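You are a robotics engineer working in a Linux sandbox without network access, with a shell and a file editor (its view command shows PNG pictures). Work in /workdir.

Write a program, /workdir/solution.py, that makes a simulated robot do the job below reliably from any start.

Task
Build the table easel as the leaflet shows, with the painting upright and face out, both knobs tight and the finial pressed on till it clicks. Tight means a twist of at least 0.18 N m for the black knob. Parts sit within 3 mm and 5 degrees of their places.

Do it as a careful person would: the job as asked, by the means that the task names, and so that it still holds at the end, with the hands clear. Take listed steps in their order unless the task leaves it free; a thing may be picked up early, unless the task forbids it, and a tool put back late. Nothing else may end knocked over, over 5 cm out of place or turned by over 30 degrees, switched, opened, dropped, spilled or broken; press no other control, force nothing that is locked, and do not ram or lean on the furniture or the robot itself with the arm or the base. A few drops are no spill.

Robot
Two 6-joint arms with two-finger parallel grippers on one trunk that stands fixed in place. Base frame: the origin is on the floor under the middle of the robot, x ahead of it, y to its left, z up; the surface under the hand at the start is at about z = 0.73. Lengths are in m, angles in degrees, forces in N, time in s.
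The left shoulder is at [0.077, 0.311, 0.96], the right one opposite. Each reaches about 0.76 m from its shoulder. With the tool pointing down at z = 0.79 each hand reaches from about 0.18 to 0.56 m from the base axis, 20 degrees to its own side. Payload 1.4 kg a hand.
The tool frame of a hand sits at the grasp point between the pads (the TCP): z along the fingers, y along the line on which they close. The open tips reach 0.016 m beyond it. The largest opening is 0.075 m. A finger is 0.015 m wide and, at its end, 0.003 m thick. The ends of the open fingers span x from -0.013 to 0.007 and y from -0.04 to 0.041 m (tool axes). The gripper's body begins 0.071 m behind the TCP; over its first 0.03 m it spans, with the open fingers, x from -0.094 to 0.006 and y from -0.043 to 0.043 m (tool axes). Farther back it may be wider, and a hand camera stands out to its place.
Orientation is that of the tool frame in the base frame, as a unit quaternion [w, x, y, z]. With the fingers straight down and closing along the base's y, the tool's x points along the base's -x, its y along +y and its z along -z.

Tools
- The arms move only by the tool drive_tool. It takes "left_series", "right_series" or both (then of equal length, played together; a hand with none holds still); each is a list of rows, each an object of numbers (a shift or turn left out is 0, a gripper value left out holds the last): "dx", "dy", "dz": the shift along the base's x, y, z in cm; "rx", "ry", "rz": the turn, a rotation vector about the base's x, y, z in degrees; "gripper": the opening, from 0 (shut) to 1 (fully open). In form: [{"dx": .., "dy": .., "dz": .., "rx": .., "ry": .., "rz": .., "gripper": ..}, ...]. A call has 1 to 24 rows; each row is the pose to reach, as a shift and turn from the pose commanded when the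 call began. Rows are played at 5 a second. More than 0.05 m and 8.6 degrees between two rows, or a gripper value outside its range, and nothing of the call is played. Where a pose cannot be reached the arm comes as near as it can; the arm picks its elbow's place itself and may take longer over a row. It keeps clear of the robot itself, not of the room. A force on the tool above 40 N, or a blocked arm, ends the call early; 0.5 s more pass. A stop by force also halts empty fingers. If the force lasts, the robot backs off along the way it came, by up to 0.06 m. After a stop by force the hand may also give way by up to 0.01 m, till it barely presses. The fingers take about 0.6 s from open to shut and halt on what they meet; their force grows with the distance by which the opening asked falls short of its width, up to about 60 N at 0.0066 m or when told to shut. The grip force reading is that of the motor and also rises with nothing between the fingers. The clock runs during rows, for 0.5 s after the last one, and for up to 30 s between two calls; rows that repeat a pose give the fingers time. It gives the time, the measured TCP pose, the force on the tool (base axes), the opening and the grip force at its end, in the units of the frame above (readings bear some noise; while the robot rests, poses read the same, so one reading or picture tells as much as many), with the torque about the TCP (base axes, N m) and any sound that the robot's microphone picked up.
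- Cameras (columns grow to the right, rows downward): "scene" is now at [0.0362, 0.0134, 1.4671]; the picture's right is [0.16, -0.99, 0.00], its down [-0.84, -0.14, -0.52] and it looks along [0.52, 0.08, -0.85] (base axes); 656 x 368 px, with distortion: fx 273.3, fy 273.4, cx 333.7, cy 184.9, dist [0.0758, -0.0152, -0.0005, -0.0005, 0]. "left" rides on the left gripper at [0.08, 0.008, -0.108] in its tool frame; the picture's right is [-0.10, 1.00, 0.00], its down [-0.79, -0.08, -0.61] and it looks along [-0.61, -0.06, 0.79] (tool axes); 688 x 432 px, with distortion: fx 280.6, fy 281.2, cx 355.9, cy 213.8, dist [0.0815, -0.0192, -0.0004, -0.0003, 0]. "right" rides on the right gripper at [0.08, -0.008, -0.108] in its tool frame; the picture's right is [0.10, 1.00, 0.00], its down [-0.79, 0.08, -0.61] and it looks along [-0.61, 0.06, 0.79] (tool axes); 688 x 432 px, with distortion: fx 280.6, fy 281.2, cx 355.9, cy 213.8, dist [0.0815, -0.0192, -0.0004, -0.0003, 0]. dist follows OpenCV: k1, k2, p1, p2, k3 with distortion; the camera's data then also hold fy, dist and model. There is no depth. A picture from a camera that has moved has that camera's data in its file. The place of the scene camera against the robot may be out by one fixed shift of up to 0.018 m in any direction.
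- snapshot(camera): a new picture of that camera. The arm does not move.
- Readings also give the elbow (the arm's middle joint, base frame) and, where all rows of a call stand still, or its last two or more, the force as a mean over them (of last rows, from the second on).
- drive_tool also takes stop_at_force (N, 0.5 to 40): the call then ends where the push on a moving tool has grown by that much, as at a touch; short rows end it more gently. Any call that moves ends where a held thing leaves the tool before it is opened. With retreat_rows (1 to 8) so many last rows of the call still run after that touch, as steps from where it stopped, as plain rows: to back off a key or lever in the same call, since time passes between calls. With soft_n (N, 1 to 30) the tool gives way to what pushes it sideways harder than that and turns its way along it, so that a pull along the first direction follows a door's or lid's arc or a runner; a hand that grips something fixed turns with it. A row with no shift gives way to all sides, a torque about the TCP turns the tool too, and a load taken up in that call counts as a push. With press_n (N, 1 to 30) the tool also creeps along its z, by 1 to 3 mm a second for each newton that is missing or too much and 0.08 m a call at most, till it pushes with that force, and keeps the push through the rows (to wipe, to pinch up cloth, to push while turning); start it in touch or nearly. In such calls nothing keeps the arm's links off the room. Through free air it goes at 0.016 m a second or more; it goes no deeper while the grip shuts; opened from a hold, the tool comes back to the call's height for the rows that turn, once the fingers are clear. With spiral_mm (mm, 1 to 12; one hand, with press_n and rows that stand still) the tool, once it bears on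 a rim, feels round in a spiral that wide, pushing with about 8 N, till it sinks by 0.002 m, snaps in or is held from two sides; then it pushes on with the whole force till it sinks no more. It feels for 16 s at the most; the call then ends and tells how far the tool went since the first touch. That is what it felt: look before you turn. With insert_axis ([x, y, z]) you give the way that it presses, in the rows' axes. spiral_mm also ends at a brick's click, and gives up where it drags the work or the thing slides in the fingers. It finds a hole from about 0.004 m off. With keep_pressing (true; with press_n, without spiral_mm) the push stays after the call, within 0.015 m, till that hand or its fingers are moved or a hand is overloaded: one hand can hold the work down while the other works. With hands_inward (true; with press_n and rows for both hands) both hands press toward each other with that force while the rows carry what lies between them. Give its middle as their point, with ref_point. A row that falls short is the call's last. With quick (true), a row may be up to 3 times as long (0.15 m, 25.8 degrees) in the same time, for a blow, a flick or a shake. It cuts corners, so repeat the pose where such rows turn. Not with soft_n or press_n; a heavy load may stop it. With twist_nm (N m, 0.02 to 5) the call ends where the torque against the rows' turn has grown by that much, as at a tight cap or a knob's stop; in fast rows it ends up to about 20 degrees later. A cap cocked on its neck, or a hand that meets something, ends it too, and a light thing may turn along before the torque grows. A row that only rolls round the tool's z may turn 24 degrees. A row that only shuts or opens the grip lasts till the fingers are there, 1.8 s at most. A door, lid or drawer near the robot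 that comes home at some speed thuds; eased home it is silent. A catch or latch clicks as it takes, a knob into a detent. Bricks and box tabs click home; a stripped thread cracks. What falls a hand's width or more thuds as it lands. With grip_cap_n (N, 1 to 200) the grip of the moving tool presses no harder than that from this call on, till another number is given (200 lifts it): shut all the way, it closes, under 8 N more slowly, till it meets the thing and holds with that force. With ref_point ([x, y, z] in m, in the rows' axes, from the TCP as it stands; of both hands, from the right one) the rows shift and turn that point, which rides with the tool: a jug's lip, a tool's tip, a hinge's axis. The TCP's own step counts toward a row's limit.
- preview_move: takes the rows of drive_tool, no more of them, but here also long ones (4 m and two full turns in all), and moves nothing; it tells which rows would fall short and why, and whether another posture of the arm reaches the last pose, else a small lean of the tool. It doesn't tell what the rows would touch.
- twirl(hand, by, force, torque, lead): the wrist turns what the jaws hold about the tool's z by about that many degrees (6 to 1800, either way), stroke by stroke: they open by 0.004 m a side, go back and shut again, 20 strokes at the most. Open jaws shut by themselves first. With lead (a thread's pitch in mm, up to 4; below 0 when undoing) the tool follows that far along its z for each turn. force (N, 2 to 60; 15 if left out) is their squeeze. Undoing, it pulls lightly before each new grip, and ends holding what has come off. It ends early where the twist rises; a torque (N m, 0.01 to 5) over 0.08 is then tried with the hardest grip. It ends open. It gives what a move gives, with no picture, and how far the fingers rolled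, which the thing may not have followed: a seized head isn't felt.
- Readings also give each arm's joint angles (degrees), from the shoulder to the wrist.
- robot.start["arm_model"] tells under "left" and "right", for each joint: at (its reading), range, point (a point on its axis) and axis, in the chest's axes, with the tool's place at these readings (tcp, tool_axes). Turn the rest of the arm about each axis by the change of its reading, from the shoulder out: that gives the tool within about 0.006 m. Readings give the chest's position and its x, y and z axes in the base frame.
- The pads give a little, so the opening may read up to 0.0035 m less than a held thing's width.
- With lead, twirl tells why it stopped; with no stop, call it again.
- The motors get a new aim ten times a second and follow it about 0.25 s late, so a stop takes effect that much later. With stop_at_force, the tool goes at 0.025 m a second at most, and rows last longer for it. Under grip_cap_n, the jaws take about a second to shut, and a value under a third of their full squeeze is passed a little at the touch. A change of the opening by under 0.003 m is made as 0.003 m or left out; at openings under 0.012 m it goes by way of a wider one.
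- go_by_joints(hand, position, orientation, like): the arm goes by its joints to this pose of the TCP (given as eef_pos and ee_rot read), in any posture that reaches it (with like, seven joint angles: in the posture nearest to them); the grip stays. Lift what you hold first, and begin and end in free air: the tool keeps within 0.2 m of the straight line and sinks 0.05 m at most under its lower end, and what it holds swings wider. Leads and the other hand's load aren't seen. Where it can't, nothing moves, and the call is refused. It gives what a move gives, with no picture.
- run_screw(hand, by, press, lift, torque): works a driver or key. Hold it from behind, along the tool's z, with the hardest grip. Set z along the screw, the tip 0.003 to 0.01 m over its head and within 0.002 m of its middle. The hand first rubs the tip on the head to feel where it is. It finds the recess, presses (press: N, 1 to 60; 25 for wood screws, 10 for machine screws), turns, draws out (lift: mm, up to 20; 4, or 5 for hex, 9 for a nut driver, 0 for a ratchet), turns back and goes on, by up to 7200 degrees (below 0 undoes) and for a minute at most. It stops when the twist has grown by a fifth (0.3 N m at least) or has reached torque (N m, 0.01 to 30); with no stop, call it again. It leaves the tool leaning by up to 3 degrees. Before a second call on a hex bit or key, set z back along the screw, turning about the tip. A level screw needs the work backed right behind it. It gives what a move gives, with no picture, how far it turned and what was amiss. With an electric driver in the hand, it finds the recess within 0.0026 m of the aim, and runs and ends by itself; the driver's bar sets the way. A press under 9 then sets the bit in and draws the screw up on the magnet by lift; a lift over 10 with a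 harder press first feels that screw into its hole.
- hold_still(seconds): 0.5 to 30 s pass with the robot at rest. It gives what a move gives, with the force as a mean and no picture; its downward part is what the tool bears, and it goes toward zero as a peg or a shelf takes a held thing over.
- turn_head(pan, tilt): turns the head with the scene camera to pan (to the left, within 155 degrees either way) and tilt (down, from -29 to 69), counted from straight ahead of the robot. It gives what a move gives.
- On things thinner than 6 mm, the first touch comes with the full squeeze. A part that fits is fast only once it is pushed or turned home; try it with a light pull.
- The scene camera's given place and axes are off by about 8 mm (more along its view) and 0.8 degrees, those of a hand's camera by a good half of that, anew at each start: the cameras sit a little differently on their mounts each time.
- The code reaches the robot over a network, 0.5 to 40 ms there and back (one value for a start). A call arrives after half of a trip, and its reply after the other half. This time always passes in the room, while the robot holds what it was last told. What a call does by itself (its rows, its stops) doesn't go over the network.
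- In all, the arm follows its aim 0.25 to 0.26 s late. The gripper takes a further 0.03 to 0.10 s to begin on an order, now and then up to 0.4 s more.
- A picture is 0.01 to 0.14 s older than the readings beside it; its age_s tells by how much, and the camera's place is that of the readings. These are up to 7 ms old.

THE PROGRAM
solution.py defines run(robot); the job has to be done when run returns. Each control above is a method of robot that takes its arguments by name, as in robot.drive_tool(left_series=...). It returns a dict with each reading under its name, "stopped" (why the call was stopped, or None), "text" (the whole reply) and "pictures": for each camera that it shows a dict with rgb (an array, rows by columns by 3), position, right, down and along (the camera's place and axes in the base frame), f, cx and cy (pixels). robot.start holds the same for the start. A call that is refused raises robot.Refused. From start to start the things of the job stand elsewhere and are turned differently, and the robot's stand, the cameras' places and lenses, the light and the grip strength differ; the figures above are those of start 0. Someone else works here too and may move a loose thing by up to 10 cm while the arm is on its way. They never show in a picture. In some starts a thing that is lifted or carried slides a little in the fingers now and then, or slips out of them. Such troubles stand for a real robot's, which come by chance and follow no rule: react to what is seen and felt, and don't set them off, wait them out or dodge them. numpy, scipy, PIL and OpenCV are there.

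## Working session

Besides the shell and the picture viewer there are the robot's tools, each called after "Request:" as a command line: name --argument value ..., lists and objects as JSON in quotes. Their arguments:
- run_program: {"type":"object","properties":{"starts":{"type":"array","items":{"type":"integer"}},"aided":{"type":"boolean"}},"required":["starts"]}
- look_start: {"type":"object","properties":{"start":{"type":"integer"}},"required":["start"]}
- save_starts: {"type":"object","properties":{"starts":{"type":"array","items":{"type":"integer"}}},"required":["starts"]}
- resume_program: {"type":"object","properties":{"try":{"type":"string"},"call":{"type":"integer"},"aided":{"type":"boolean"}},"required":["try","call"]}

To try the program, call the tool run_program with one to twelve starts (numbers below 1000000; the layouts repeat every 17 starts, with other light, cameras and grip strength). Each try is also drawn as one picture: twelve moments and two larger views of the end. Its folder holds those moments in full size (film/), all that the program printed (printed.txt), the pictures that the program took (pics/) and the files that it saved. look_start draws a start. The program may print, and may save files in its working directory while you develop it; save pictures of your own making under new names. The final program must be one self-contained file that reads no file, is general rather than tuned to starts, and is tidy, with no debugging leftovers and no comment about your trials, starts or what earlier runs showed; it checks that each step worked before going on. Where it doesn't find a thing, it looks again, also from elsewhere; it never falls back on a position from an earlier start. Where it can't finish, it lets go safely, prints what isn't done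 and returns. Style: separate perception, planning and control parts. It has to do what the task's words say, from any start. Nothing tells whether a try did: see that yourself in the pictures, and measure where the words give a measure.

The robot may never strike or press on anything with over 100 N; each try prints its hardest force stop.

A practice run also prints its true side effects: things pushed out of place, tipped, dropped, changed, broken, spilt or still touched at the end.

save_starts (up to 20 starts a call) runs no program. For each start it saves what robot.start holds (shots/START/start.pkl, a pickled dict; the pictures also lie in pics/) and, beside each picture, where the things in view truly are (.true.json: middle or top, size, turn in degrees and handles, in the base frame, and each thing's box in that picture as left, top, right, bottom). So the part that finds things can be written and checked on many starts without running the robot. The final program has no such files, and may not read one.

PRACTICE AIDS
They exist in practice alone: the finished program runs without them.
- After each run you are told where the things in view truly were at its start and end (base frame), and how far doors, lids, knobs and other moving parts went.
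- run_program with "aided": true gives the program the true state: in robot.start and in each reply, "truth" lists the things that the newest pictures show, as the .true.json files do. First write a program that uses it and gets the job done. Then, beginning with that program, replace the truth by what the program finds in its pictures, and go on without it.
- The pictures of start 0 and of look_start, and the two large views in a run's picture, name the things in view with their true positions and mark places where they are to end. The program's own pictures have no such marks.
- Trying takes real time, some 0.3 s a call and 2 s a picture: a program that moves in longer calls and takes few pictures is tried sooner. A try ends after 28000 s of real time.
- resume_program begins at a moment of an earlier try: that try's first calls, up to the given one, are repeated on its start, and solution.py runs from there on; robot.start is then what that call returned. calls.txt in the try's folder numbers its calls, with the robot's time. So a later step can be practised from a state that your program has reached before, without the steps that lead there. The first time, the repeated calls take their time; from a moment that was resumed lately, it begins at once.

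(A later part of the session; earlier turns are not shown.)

```bash
cd /workdir/dev; cat src/c1_parts.py src/c2_robot.py src/c3_steps.py src/k_rig.py
```

```text
# ======================================================================
# The easel's parts: their shapes, how they rest, and where to grip them
# ======================================================================

TABLE_Z = 0.73
PITCH = 66
# The frame of the easel in that of its base: on top of the beam, z along the bars, -y to the front.
EASEL = shift(0, 7.4 * MM, 47.3 * MM) @ turn_x(-10 * DEG)


def at_mm(x=0.0, y=0.0, z=0.0):
    return shift(x * MM, y * MM, z * MM)


@dataclass(eq=False)
class Kind:
    """What is known of one kind of part.

    It may be put down in the first `steady` ones of its `rests`. Each grip is (middle in mm, closing axis, width in mm, cost).
    `hooks` are the middles (mm) of holes by which the fingertips can drag it. If it can slide at its place in the easel,
    `ends` are the two points (mm) at which to push it to and fro.
    """
    name: str
    shape: Shape
    rests: list = field(default_factory=lambda: [np.eye(4)])
    twins: list = field(default_factory=lambda: [np.eye(4)])
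    is_round: bool = False
    grips: list = field(default_factory=list)
    hooks: list = field(default_factory=list)
    ends: list = field(default_factory=list)
    mass: float = 0.0
    steady: int = 1
    squeeze: float = 0.02

    def __post_init__(self):
        self.balls = self.shape.balls()
        self.rests = [self.set_down(rest) for rest in self.rests]

    @property
    def lies_flat(self):
        return self.name in ("base", "tray", "board")

    @property
    def passable(self):
        """Whether two hands can hold it at once."""
        return self.shape.radius > 18 * MM and self.mass < 0.3

    @property
    def slide(self):
        """The axis along which it can slide at its place; zero if there is none."""
        return unit(np.subtract(*self.ends[::-1])) if self.ends else np.zeros(3)

    def set_down(self, T):
        """That attitude, with the middle over the origin and the lowest point at z = 0."""
        middle = apply(T, self.shape.middle)
        return shift(-middle[0], -middle[1], -apply(T, self.shape.corners)[:, 2].min()) @ T

    def alike(self, step=15 * DEG):
        """The motions that leave the part looking as it did."""
        spins = [turn_z(a) for a in np.arange(0, 2 * math.pi - 1e-6, step)] if self.is_round else [np.eye(4)]
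        return np.array([twin @ spin for twin in self.twins for spin in spins])

    def ways_round(self):
        """The motions, beginning with none, that leave the part's outline much the same, though not its details."""
        size, heart, ways = np.ptp(self.shape.skin, axis=0), shift(*self.shape.heart), [np.eye(4)]
        for R in Rotation.create_group("O").as_matrix():
            is_new = np.abs(np.array(ways)[:, None, :3, :3] @ self.alike()[:, :3, :3] - R).max((2, 3)).min() > 0.1
            if is_new and np.all(np.abs(R) @ size > 0.7 * size) and not self.lies_flat:
                ways.append(heart @ pose(R) @ inverse(heart))
        return np.array(ways)


def make_base():
    shape = Shape().block(200, 170, 0, 13.6, colour="walnut", ends=(0.3, 0.5), trust=0.6)
    shape.label(rectangle(100.4, 14.3, 13.9, 0, -66), "brass").paint(None, (-53, -76, 10), (53, -56, 15))
    shape.block(188, 42, -42, 0, colour="beech", at=EASEL, ends=(0, 1))
    for x, width in ((-PITCH, 22.4), (0, 26.3), (PITCH, 22.4)):
        shape.slot(width, 16.3, -32, 0, x, at=EASEL, open_ends=(False, True))
    grips = [(apply(EASEL, (x * MM, 0, -13 * MM)) / MM, EASEL[:3, 1], 42, abs(x) / 25) for x in range(-40, 41, 20)]
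    return Kind("base", shape, grips=grips, mass=0.45)


def make_bar(name, width, length, tip_diameter, total):
    shape = Shape().body([rectangle(width - 3, 12.8, 0), rectangle(width, 15.8, 3), rectangle(width, 15.8, length - 6.7),
                          rectangle(width - 6.1, 10, length)], "beech")
    if name == "upright":
        shape.bore(10.3, -7.9, 7.9, at=at_mm(z=54) @ turn_x(90 * DEG))
    shape.lathe([(length, tip_diameter), (total - 1.2, tip_diameter), (total, tip_diameter - 2.4)], ends=(0, 1))
    grips = [((0, 0, z), axis, across, abs(z - 105) / 50)
             for z in range(75, 181, 15) for axis, across in ((X, width), (Y, 16))]
    return Kind(name, shape,
                rests=[turn_x(90 * DEG), turn_y(90 * DEG)], twins=[np.eye(4), turn_z(math.pi)], grips=grips, mass=0.06, steady=2)


def make_peg():
    shape = Shape().lathe([(-24, 6.6), (-22.5, 9.6), (22.5, 9.6), (24, 6.6)], colour="walnut")
    grips = [((0, 0, z), X, 9.7, cost) for z, cost in ((-21, 0.4), (-18, 0), (-14, 0), (0, 0))]
    return Kind("peg", shape, rests=[turn_x(90 * DEG)],
                twins=[np.eye(4), turn_x(math.pi)], is_round=True, grips=grips, ends=[(0, 0, -24), (0, 0, 24)])


def make_ledge():
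    shape = Shape().block(188, 50, 0, 13.8, y=-8, colour="beech", ends=(1, [1, 1, 1, 0]))
    for x, width in ((-PITCH, 23.2), (0, 27.2), (PITCH, 23.2)):
        shape.slot(width, 17.2, 0, 13.8, x)
    shape.block(188, 6, 13.8, 20.5, y=-30, ends=(0, 1), trust=0.6)
    grips = [((x, -8, 8), Y, 50, abs(x) / 40) for x in range(-60, 61, 20)]
    grips += [((x, -28, 10.3), Z, 20.6, 0.3 + abs(x) / 40) for x in range(-60, 61, 30)]
    grips += [((x, 6, 7), Z, 14, 0.8) for x in (-33, 33)]
    return Kind("ledge", shape, rests=[np.eye(4), turn_x(90 * DEG), turn_x(-90 * DEG), turn_x(171 * DEG)],
                grips=grips, hooks=[(x, 0, 7) for x in (-PITCH, 0, PITCH)], mass=0.08, steady=3)


def make_painting():
    shape = Shape().block(170, 15.7, 0, 110, colour="canvas", ends=(0.3, 1))
    shape.paint(None, (-86, -9, -1), (86, -7.5, 111))
    shape.paint("sky", (-86, -9, 80), (30, -7.5, 108)).paint("field", (-86, -9, 2), (86, -7.5, 32))
    grips = [((x, 0, 99), Y, 16, abs(x) / 50) for x in range(-70, 71, 14)]
    grips += [((x, 0, z), Y, 16, 2.0) for x in (-74, 74) for z in (30, 55, 80)]
    grips += [((x, 0, 11), Y, 16, 2.0) for x in (-40, 0, 40)]
    return Kind("painting", shape, rests=[np.eye(4), turn_x(-90 * DEG), turn_x(90 * DEG)],
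                grips=grips, ends=[(-85, 0, 30), (85, 0, 30)], mass=0.06, squeeze=4 * MM)


def make_holder():
    shape = Shape().block(47.8, 49.8, 0, 13.8, y=-8, colour="walnut", ends=([1, 1, 1, 0], 1)).slot(27.2, 17.2, 0, 13.8)
    shape.block(47.5, 5.8, -5.8, 0, y=-30, ends=(1, 0), trust=0.6)
    grips = [((0, y, 7), X, 48, abs(y + 8) / 30) for y in (-22, -8, 6)]
    grips += [((x, -8, 7), Y, 50, abs(x) / 30) for x in (-12, 0, 12)]
    return Kind("holder", shape,
                rests=[turn_y(math.pi), turn_x(-8 * DEG), turn_x(90 * DEG), turn_y(90 * DEG), turn_y(-90 * DEG)],
                grips=grips, hooks=[(0, 0, 7)], mass=0.02, steady=5)


def make_rail():
    shape = Shape().block(172, 31.9, -6.9, 6.9, colour="beech").slot(27.2, 17.2, -6.9, 6.9)
    shape.bore(7.3, -6.9, 6.9, PITCH).bore(7.3, -6.9, 6.9, -PITCH)
    grips = [((x, 0, 0), Y, 32, x / 40) for x in (0, 20, 40, 60)] + [((x, 0, 0), Z, 14, 1.0) for x in (33,)]
    return Kind("rail", shape, rests=[np.eye(4), turn_x(90 * DEG)],
                twins=[np.eye(4), turn_z(math.pi), turn_x(math.pi), turn_y(math.pi)], grips=grips, hooks=[(0, 0, 0)], mass=0.05)


def make_collar():
    shape = Shape().lathe([(-4.5, 19.9), (4.5, 19.9)], colour="brass").bore(6.7, -4.5, 4.5)
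    return Kind("collar", shape, rests=[np.eye(4), turn_x(90 * DEG)],
                twins=[np.eye(4), turn_x(math.pi)], is_round=True,
                grips=[((0, 0, z), X, 20, z / 5) for z in (0, 1.5, 3)] + [((0, 0, 0), Z, 9, 1.0)], mass=0.02)


def make_knob():
    shape = Shape().lathe([(0, 25.7), (1, 27.7), (14.5, 27.7), (15.5, 25.7)], colour="black").bore(6, 0, 10, open_ends=(True, False))
    return Kind("knob", shape, rests=[np.eye(4), turn_x(math.pi), turn_x(90 * DEG)],
                is_round=True, grips=[((0, 0, 8), X, 28, 0), ((0, 0, 8), Z, 16, 1.0)], mass=0.01, steady=2)


def make_finial():
    shape = Shape().lathe([(0, 18), (11.6, 18), (13.9, 13.9)], colour="walnut", ends=(1, 0))
    shape.lathe([(13.9, 13.9), (22, 23.4), (27.2, 23.4), (30.6, 19.7), (36.8, 4.3)], colour="walnut", ends=(0, 1))
    return Kind("finial", shape, rests=[np.eye(4), turn_x(82 * DEG)],
                is_round=True, grips=[((0, 0, 24.5), X, 23.6, 0), ((0, 0, 6), X, 18, 0.2)], mass=0.01, steady=2)


def make_tray():
    shape = Shape().block(300, 290, 0, 5.9, colour="birch", ends=(0.3, 1))
    for y in (-35, 35):
        shape.block(300, 9.8, 5.9, 14, y=y, ends=(0, 1), trust=0.4)
    return Kind("tray", shape, twins=[np.eye(4), turn_z(math.pi)])


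def make_board():
    """The fittings board, with the pegs' cradles at -y and the painting's blocks at +x."""
    shape = Shape().block(280, 290, 0, 5.8, colour="birch", ends=(0.3, 1))
    for x, (side, width, top) in itertools.product((-100, -50), ((-7, 3, 19), (0, 11, 14), (7, 3, 19))):
        shape.block(width, 20, 5.8, top, x + side, -100, trust=0)
    for y, side in itertools.product((-45, 45), (-12, 12)):
        shape.block(6, 20, 5.8, 34, 100 + side, y, trust=0)
    return Kind("board", shape)


KINDS = {kind.name: kind for kind in (
    make_base(), make_bar("upright", 22, 219, 5.8, 250), make_bar("mast", 26, 241, 8, 252), make_peg(), make_ledge(),
    make_painting(), make_holder(), make_rail(), make_collar(), make_knob(), make_finial(), make_tray(), make_board())}
# Where the board's cradles and blocks hold a part.
SEATS = {"peg": [at_mm(x, -100, 19) @ turn_x(90 * DEG) for x in (-100, -50)],
         "painting": [at_mm(100, 0, 6) @ turn_z(side * 90 * DEG) for side in (-1, 1)]}
HOW_MANY = {name: 2 if name in ("upright", "peg", "collar", "knob") else 1 for name in KINDS}


# ======================================================================
# The robot's body: kinematics (for one posture or an array of them) and shapes
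# ======================================================================

SIDE = {"left": 1.0, "right": -1.0}
HANDS = tuple(SIDE)
OTHER = {"left": "right", "right": "left"}
JOINT_LOW = np.array([-148, -88, 2, -88, 2, -118]) * DEG
JOINT_HIGH = np.array([173, 118, 175, 88, 178, 118]) * DEG
STIFFNESS = np.array([80, 80, 80, 10, 10, 10.0])
TOOL_OFFSET = np.array([0.044, 0, 0.1663])
FULL_OPENING = 0.075
CAMERA_MOUNT = {
    hand: frame((-0.6093, -0.06 * s, 0.7907), (-0.0972 * s, 0.9952, 0), (0.0797, 0.0082 * s, -0.107))
    for hand, s in SIDE.items()}
SHOULDER = {hand: shift(0.06, 0.3 * s, 0.96) for hand, s in SIDE.items()}


def joint_axes(hand):
    s = SIDE[hand]
    return np.array([-s * Z, Y, Y, Y, -s * X, -s * Z])


def link_frames(hand, q):
    """The poses of the six links and of the tool: ... x 7 x 4 x 4."""
    q = np.asarray(q, float) - (0, 0, 0, 0, math.pi / 2, 0)
    origins = (SHOULDER[hand][:3, 3], (0.02, 0, 0), (0, 0, 0.264), (-0.06, 0, 0.245), (0, 0, 0.074), (0, 0, 0))
    frames, T = [], np.eye(4)
    for j, (origin, axis) in enumerate(zip(origins, joint_axes(hand))):
        K = np.zeros((4, 4))
        K[:3, :3] = skew(axis)
        angle = q[..., j, None, None]
        T = T @ (pose(None, origin) + np.sin(angle) * K + (1 - np.cos(angle)) * (K @ K))
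        frames.append(T)
    return np.stack(frames + [T @ pose(None, TOOL_OFFSET)], -3)


def tool_at(hand, q):
    return link_frames(hand, q)[..., 6, :, :]


def joints_for(hand, T):
    """The joint angles that put the tool at T; NaN where it is out of reach."""
    s, R = SIDE[hand], T[..., :3, :3]
    wrist = T[..., :3, 3] - R @ TOOL_OFFSET - SHOULDER[hand][:3, 3]
    swing = np.arctan2(wrist[..., 1], wrist[..., 0])
    cos, sin = np.cos(swing)[..., None], np.sin(swing)[..., None]
    ahead, aside = cos * R[..., 0, :] + sin * R[..., 1, :], cos * R[..., 1, :] - sin * R[..., 0, :]
    pitch = (np.arctan2(ahead[..., 2], R[..., 2, 2]) + math.pi / 3) % (2 * math.pi) - math.pi / 3
    r = np.hypot(wrist[..., 0], wrist[..., 1]) - 0.02 - 0.074 * np.sin(pitch)
    z = wrist[..., 2] - 0.074 * np.cos(pitch)
    upper, lower = 0.264, math.hypot(0.06, 0.245)
    c = (r * r + z * z - upper ** 2 - lower ** 2) / (2 * upper * lower)
    bend = np.arccos(np.where(np.abs(c) <= 1, c, np.nan))
    shoulder = np.arctan2(r, z) - np.arctan2(lower * np.sin(bend), upper + lower * c)
    elbow = bend + math.atan2(0.06, 0.245)
    return np.stack([-s * swing, shoulder, elbow, pitch - shoulder - elbow,
                     math.pi / 2 + s * np.arcsin(np.clip(aside[..., 2], -1, 1)),
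                     -s * np.arctan2(aside[..., 0], aside[..., 1])], -1)


def joint_room(q):
    """How far the nearest joint is from its limit, a stretched elbow or a folded wrist."""
    low = JOINT_LOW + np.array([0, 0, 26, 0, 8, 0]) * DEG
    high = JOINT_HIGH - np.array([0, 0, 12, 0, 8, 0]) * DEG
    return np.nan_to_num(np.minimum(q - low, high - q).min(-1), nan=-1.0)


def world_axes(hand, frames):
    return np.einsum("...jab,jb->...ja", frames[..., :6, :3, :3], joint_axes(hand))


def jacobian(hand, q):
    """The tool's step, in its own axes, for a turn of each joint: 6 x 6."""
    frames = link_frames(hand, q)
    axes, R = world_axes(hand, frames), frames[6, :3, :3]
    return np.c_[np.cross(axes, frames[6, :3, 3] - frames[:6, :3, 3]) @ R, axes @ R].T


def torques_for(hand, q, point, force):
    """The torques with which the joints make the hand push at a point."""
    frames = link_frames(hand, q)
    return np.sum(world_axes(hand, frames) * np.cross(point - frames[..., :6, :3, 3], force), -1)


def gravity_torques(hand, q, load=0.0):
    """The torque that the weight of the arm and its load puts on each joint."""
    frames = link_frames(hand, q)
    axes, torques = world_axes(hand, frames), 0.0
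    for link, middle, mass in ((1, (0, 0, 0.132), 1.5), (2, (-0.044, 0, 0.161), 1.46), (3, (0, 0, 0.074), 0.4),
                               (6, (-0.035, 0, -0.1), 0.65), (6, (0, 0, 0.01), load)):
        lever = (frames[..., link, :3, :] @ np.r_[middle, 1])[..., None, :] - frames[..., :6, :3, 3]
        torques = torques - 9.81 * mass * np.cross(axes, lever)[..., 2] * (np.arange(6) <= link)
    return torques


# A finger's cross-sections: z, the span in x, and the span in y from the pad outward (mm).
FINGER = np.array([(-60.5, -80, 7.2, 2.95, 26.6), (-32.5, -49, 6.0, 2.16, 16.45),
                   (-10.5, -29.2, 5.9, 0.72, 7.36), (16.2, -6, 5.9, 0.0, 2.75)])


def make_finger(side):
    rings = [rectangle(x1 - x0, y1 - y0, z, (x0 + x1) / 2, side * (y0 + y1) / 2) for z, x0, x1, y0, y1 in FINGER]
    shape = Shape()
    for k in range(3):
        shape.body(rings[k:k + 2], ends=(0, int(k == 2)))
    x, _, z = (shape.start + shape.end).T / 2 / MM
    outward = (side * shape.face_a[:, 1] > 0.5) | (side * shape.face_b[:, 1] > 0.5)
    shape.trust[(z < -33) | ((x < -5) & (z < 10) & outward)] = 0
    return shape.block(104, 27, -75, -54, -44, side * 15, trust=0)


FINGER_SHAPES = {side: make_finger(side) for side in (1, -1)}
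HAND_SHAPE = Shape().block(106, 90, -92, -63, -44).block(58, 58, -165, -92, -44).block(24, 30, -110, -92, -84)
CAMERA_SHAPE = Shape().block(104, 12, -126, -113, 32).block(34, 32, -132, -102, 86)
LINK_SHAPES = [(4, Shape().block(130, 66, -33, 33, -30)), (3, Shape().block(84, 70, -40, 50, -8)),
               (2, Shape().block(66, 66, 0, 245, -56)), (1, Shape().block(80, 90, -40, 305))]


def finger_balls():
    """Balls (x, y, z, radius) that fill the finger on the +y side, with its pad at y = 0."""
    balls, z = [], 14.8
    while z > -58:
        x0, x1, y0, y1 = (np.interp(z, FINGER[:, 0], FINGER[:, k]) for k in range(1, 5))
        r = (y1 - y0) / 2
        for x in np.linspace(x0 + 1.2 * r, x1 - 0.9 * r, math.ceil((x1 - x0) / max(2 * r, 4.5))):
            balls.append((x, y0 + r, z, r))
        z -= max(1.5 * r, 4.0)
    balls += [(x, y, -61, 8) for x in (-89, -76, 0) for y in (9, 20)]
    return np.array(balls) * MM


FINGER_BALLS = finger_balls()
# The balls of the hand's body and of the links are a little too large, to keep these well clear.
BODY_BALLS = MM * np.add((0, 0, 0, 3),
    [(x, y, -78, 14) for x in np.linspace(-84, -5, 5) for y in (-31, -10, 10, 31)]
    + [(-84, 0, -98, 14)] + [(-44, 0, z, 29) for z in (-105, -125, -145)]
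    + [(x, 0, -119, 8) for x in (-5, 10, 25, 40, 55, 68)] + [(85, y, -115, 15) for y in (-6, 6)])
LINK_BALLS = [(link, MM * np.add((0, 0, 0, 8), balls)) for link, balls in (
    (4, [(0, 0, 0, 38), (-40, 0, 0, 38), (-72, 0, 0, 38)]),
    (3, [(0, 0, 0, 46), (-35, 0, 36, 34)]),
    (2, [(-58, 0, z, 36) for z in (60, 105, 150, 195)]),
    (1, [(0, 0, z, 48) for z in (90, 150, 210)] + [(0, 0, 264, 62)]))]


def hand_balls(*openings):
    """Balls that fill the hand, with the fingers at each of the openings."""
    fingers = [(FINGER_BALLS + (0, opening / 2, 0, 0)) * (1, side, 1, 1) for opening in openings for side in (1, -1)]
    return np.concatenate(fingers + [BODY_BALLS])


def place_balls(T, balls):
    """Balls (m x 4) moved by one pose or many: ... x m x 4."""
    centres = balls[:, :3] @ np.swapaxes(T[..., :3, :3], -1, -2) + T[..., None, :3, 3]
    return np.concatenate([centres, np.broadcast_to(balls[:, 3:], centres.shape[:-1] + (1,))], -1)


def arm_balls(frames, in_hand):
    return np.concatenate([place_balls(frames[..., 6, :, :], in_hand)]
                          + [place_balls(frames[..., link, :, :], balls) for link, balls in LINK_BALLS], -2)


def hand_shapes(tool, opening):
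    """The (shape, pose) pairs of a hand: its two fingers, its body and its camera."""
    fingers = [(FINGER_SHAPES[side], tool @ shift(y=side * opening / 2)) for side in (1, -1)]
    return fingers + [(HAND_SHAPE, tool), (CAMERA_SHAPE, tool)]


def arm_shapes(frames, opening):
    return hand_shapes(frames[6], opening) + [(shape, frames[link]) for link, shape in LINK_SHAPES]


MOUNT = Shape().block(400, 900, 700, 885, -40)
TRUNK = Shape().block(110, 110, 885, 1400).block(200, 200, 1380, 1560)
# ======================================================================
# The leaflet: which part goes where, in the easel's axes
# ======================================================================

@dataclass(eq=False)
class Step:
    """A part comes from direction `out`; its `tips` meet the `hosts`, and `travel` later it is let go at `release`."""
    name: str
    kind: Kind
    place: np.ndarray
    hosts: tuple = ()
    travel: float = 0.0
    tips: np.ndarray = None
    out: np.ndarray = None
    release: np.ndarray = None

    def lifted(self, height):
        return shift(*self.out * height) @ (self.place if self.release is None else self.release)


def leaflet():
    steps = [Step("base", KINDS["base"], inverse(EASEL))]

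    def add(name, place, hosts, travel, tips=((0, 0, 0),), out=Z):
        steps.append(Step(name, KINDS[name.split()[-1]], place, tuple(hosts), travel * MM, np.multiply(tips, MM), out))
        return steps[-1]

    sides = {"left": -PITCH, "right": PITCH}
    mast = add("mast", at_mm(z=-32), steps[:1], 32)
    uprights = [add(f"{side} upright", at_mm(x, 0, -32), steps[:1], 32) for side, x in sides.items()]
    for (side, x), upright in zip(sides.items(), uprights):
        add(f"{side} peg", at_mm(x, 0, 22) @ turn_x(-90 * DEG), [upright], 32, [(0, 0, 24)], -Y)
    ledge = add("ledge", at_mm(z=27), uprights, 193, [(x, 0, 0) for x in sides.values()])
    painting = add("painting", at_mm(0, -16, 41), [ledge], 7, [(-85, -8, 0), (85, -8, 0)])
    painting.release = at_mm(0, -25, 41) @ turn_x(10 * DEG) @ at_mm(0, 8, 0)
    add("holder", at_mm(z=151), [mast], 69)
    add("rail", at_mm(z=194), uprights, 31, [(x, 0, -7) for x in sides.values()])
    for (side, x), upright in zip(sides.items(), uprights):
        add(f"{side} collar", at_mm(x, 0, 205.5), [upright], 17, [(0, 0, -4.5)])
    for (side, x), upright in zip(sides.items(), uprights):
        add(f"{side} knob", at_mm(x, 0, 210), [upright], 8)
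    add("finial", at_mm(z=209), [mast], 11)
    return steps


STEPS = leaflet()
# ======================================================================
# Control, part 1: moving the soft arms, and keeping the belief up to date
# ======================================================================

FRICTION = np.array([0.3, 0.3, 0.45, 0.75, 0.75, 0.78]) * DEG
FRICTION_PER_NM = np.array([0, 0.125, 0.11, 0.3, 0.8, 0]) * DEG
DROOP = np.array([-0.05, 0.2, -0.3, 0.1, 0, -0.1]) * DEG
ROWS_PER_CALL = 24
ROW_SHIFT, ROW_TURN = 0.047, 8.2 * DEG


def eased(rows):
    """Fractions of a way that takes that many rows at full speed, with a soft start and stop."""
    k = np.arange(max(2, math.ceil(rows + 2.1)))
    speed = np.minimum(np.minimum(k + 0.6, k[::-1] + 0.4), 2.5)
    return np.cumsum(speed) / speed.sum()


def rows_between(tools, shift_per_row, turn_per_row):
    """How many rows each step along a series of poses takes."""
    steps = inverse(tools[:-1]) @ tools[1:]
    return np.maximum(np.linalg.norm(steps[:, :3, 3], axis=1) / shift_per_row,
                      Rotation.from_matrix(steps[:, :3, :3]).magnitude() / turn_per_row)


def directions(start, postures):
    """For each posture of a series, which way (-1 to 1) each joint is going."""
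    way, ways = np.zeros(6), []
    for step in np.diff(np.r_[[start], postures], axis=0):
        way = np.clip(way + step / (0.15 * DEG), -1, 1)
        ways.append(way)
    return np.array(ways)


class Rig:
    """Sends the robot's calls. Each command leads its joint by the friction, which is learnt on the way."""

    def __init__(self, robot, world):
        self.robot, self.world = robot, world
        self.trim = {hand: np.zeros((2, 6)) for hand in world.hands.values()}
        self.clicks = 0
        self.take_in(robot.start)
        for name, hand in world.hands.items():
            hand.lens = Lens(robot.start["pictures"][name])
        self.aim = {hand: hand.q for hand in world.hands.values()}
        self.adrift = set()

    def take_in(self, reply):
        for name, hand in self.world.hands.items():
            q = joints_for(name, from_quaternion(reply[f"{name}_ee_rot"], reply[f"{name}_eef_pos"]))
            moved = np.zeros(6) if hand.q is None else q - hand.q
            self.world.arm_moved(hand, q, np.clip(hand.came_from + moved / (0.12 * DEG), -1, 1))
            hand.opening = reply[f"{name}_grip_width"]
        self.reply = reply
        self.clicks += bool(re.search("heard.*(snap|click)", reply["text"]))

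    def lead(self, hand, postures, ways):
        torques = gravity_torques(hand.name, postures, hand.load)
        sag = (torques - gravity_torques(hand.name, postures)) / STIFFNESS
        up, down = self.trim[hand]
        return ways * (FRICTION + FRICTION_PER_NM * np.abs(torques) + (up - down) / 2) + DROOP + (up + down) / 2 - sag

    def send(self, hand, aims, opening=None, **options):
        """Plays a series of joint commands, in as many rows and calls as it takes."""
        aims = np.r_[[self.aim[hand]], np.clip(aims, JOINT_LOW + 0.1 * DEG, JOINT_HIGH - 0.1 * DEG)]
        counts = rows_between(tool_at(hand.name, aims), ROW_SHIFT, ROW_TURN).astype(int) + 1
        aims = np.concatenate([np.linspace(a, b, n + 1)[1:] for a, b, n in zip(aims, aims[1:], counts)])
        for part in np.array_split(aims, math.ceil(len(aims) / ROWS_PER_CALL)):
            start, tools = tool_at(hand.name, self.aim[hand]), tool_at(hand.name, part)
            turns = Rotation.from_matrix(tools[:, :3, :3] @ start[:3, :3].T).as_rotvec(degrees=True)
            rows = [dict(zip(("dx", "dy", "dz", "rx", "ry", "rz"), row))
                    for row in np.c_[(tools[:, :3, 3] - start[:3, 3]) * 100, turns].tolist()]
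            if opening is not None:
                rows[0]["gripper"] = float(np.clip(opening / FULL_OPENING, 0, 1))
            self.aim[hand] = part[-1]
            self.play(hand, rows, **options)

    def play(self, hand, rows, **options):
        try:
            self.take_in(self.robot.drive_tool(**{f"{hand.name}_series": rows}, **options))
            stop, short = self.reply["stopped"], re.search("out of reach.*", self.reply["text"])
        except self.robot.Refused as refusal:
            stop, short = str(refusal), None
        if stop or short:
            note("  STOP", hand.name, stop, short and short[0][40:], hand.q / DEG, self.aim[hand] / DEG)  # DEV
        for arm in self.aim:
            if stop or (short and arm is hand):
                self.resync(arm)
        held = self.world.held_by(hand)
        if held and "left the tool" in (stop or ""):
            raise Slipped(held)
        if stop or (short and len(rows) > 1):
            raise Stopped(f"the {hand.name} arm was stopped: {stop or short[0]}")

    def follow(self, hand, postures, push=None, free=True, **options):
        """Goes through the postures; `push` is a force and a torque (tool axes) to bear on something meanwhile."""
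        if not np.all(np.isfinite(postures)):
            raise Setback(f"the {hand.name} arm cannot reach that far")
        if hand in self.adrift:
            self.resync(hand)
        play, start = hand.local[3], hand.q
        ways = directions(start + hand.came_from * play, postures)
        came_from = np.where(np.abs(ways) > 0.9, ways, hand.came_from)
        postures = postures - came_from * play
        postures, ways = np.r_[[start], postures, postures[-1:]], np.r_[0.7 * ways[1:2], ways, ways[-1:]]
        aims = postures + self.lead(hand, postures, ways)
        if push is not None:
            aims += np.outer(np.minimum(np.arange(len(aims)) / 3, 1), jacobian(hand.name, postures[-1]).T @ push / STIFFNESS)
        self.send(hand, aims, **options)
        moved = (np.abs(hand.q - start) > 0.25 * DEG) & (np.abs(ways[-1]) > 0.9)
        hand.came_from = np.where(moved, ways[-1], hand.came_from)
        miss = postures[-1] - hand.q
        TRACE.append(("move", hand.name, start, postures, aims, hand.q, free, self.reply))  # DEV
        if free and rows_between(tool_at(hand.name, np.array([postures[-1], hand.q])), 14 * MM, 3.5 * DEG)[0] > 1:
            self.resync(hand)
            passed = np.linalg.norm((postures - hand.q) * JOINT_REACH, axis=1).argmin()
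            self.follow(hand, postures[passed::-1][:5], free=False)
            raise Stopped(f"the {hand.name} arm did not get where it was sent")
        if free:
            lesson = 0.35 * np.clip(miss, -0.7 * DEG, 0.7 * DEG) * np.array([ways[-1] > 0.9, ways[-1] < -0.9])
            self.trim[hand] = np.clip(self.trim[hand] + lesson, -0.8 * DEG, 0.8 * DEG)

    def travel(self, hand, path, opening=None):
        """Goes straight from posture to posture."""
        postures = []
        for a, b in zip(np.r_[[hand.q], path], path):
            fine = np.linspace(a, b, 21)
            rows = np.r_[0, np.cumsum(np.maximum(rows_between(tool_at(hand.name, fine), 0.04, 7 * DEG), np.abs(b - a).max() / (180 * DEG)))]
            postures += [a + t * (b - a) for t in np.interp(eased(rows[-1]) * rows[-1], rows, np.linspace(0, 1, 21))]
        self.follow(hand, np.array(postures), opening=opening)

    def line(self, hand, goal, speed=0.05, via=(), **options):
        """Takes the tool straight to a pose, maybe by way of others."""
        corners, tools = [hand.pose, *via, goal], []
        for a, b, rows in zip(corners, corners[1:], rows_between(np.array(corners), speed / 5, 4 * DEG)):
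            tools += [blend(a, b, t) for t in eased(rows)]
        self.follow(hand, hand.joints_to_reach(np.array(tools)), **options)

    def resync(self, hand):
        """Makes the present pose the commanded one, which is not known after a call that ended early."""
        T = tool_at(hand.name, hand.q)
        x, y, z, w = Rotation.from_matrix(T[:3, :3]).as_quat()
        self.aim[hand] = hand.q
        try:
            self.take_in(self.robot.go_by_joints(hand=hand.name, position=T[:3, 3].tolist(), orientation=[w, x, y, z],
                                                 like=list(self.reply[f"{hand.name}_joint angles"])))
            self.adrift.discard(hand)
        except self.robot.Refused as refusal:
            note("  NO RESYNC", refusal)  # DEV
            self.adrift.add(hand)

    def grip(self, hand, opening):
        self.send(hand, [self.aim[hand]], opening)

    def picture(self, name):
        return Picture(self.robot.snapshot(camera=name)["pictures"][name])

    def turn_head(self, pan, tilt):
        self.take_in(self.robot.turn_head(pan=pan, tilt=tilt))
```

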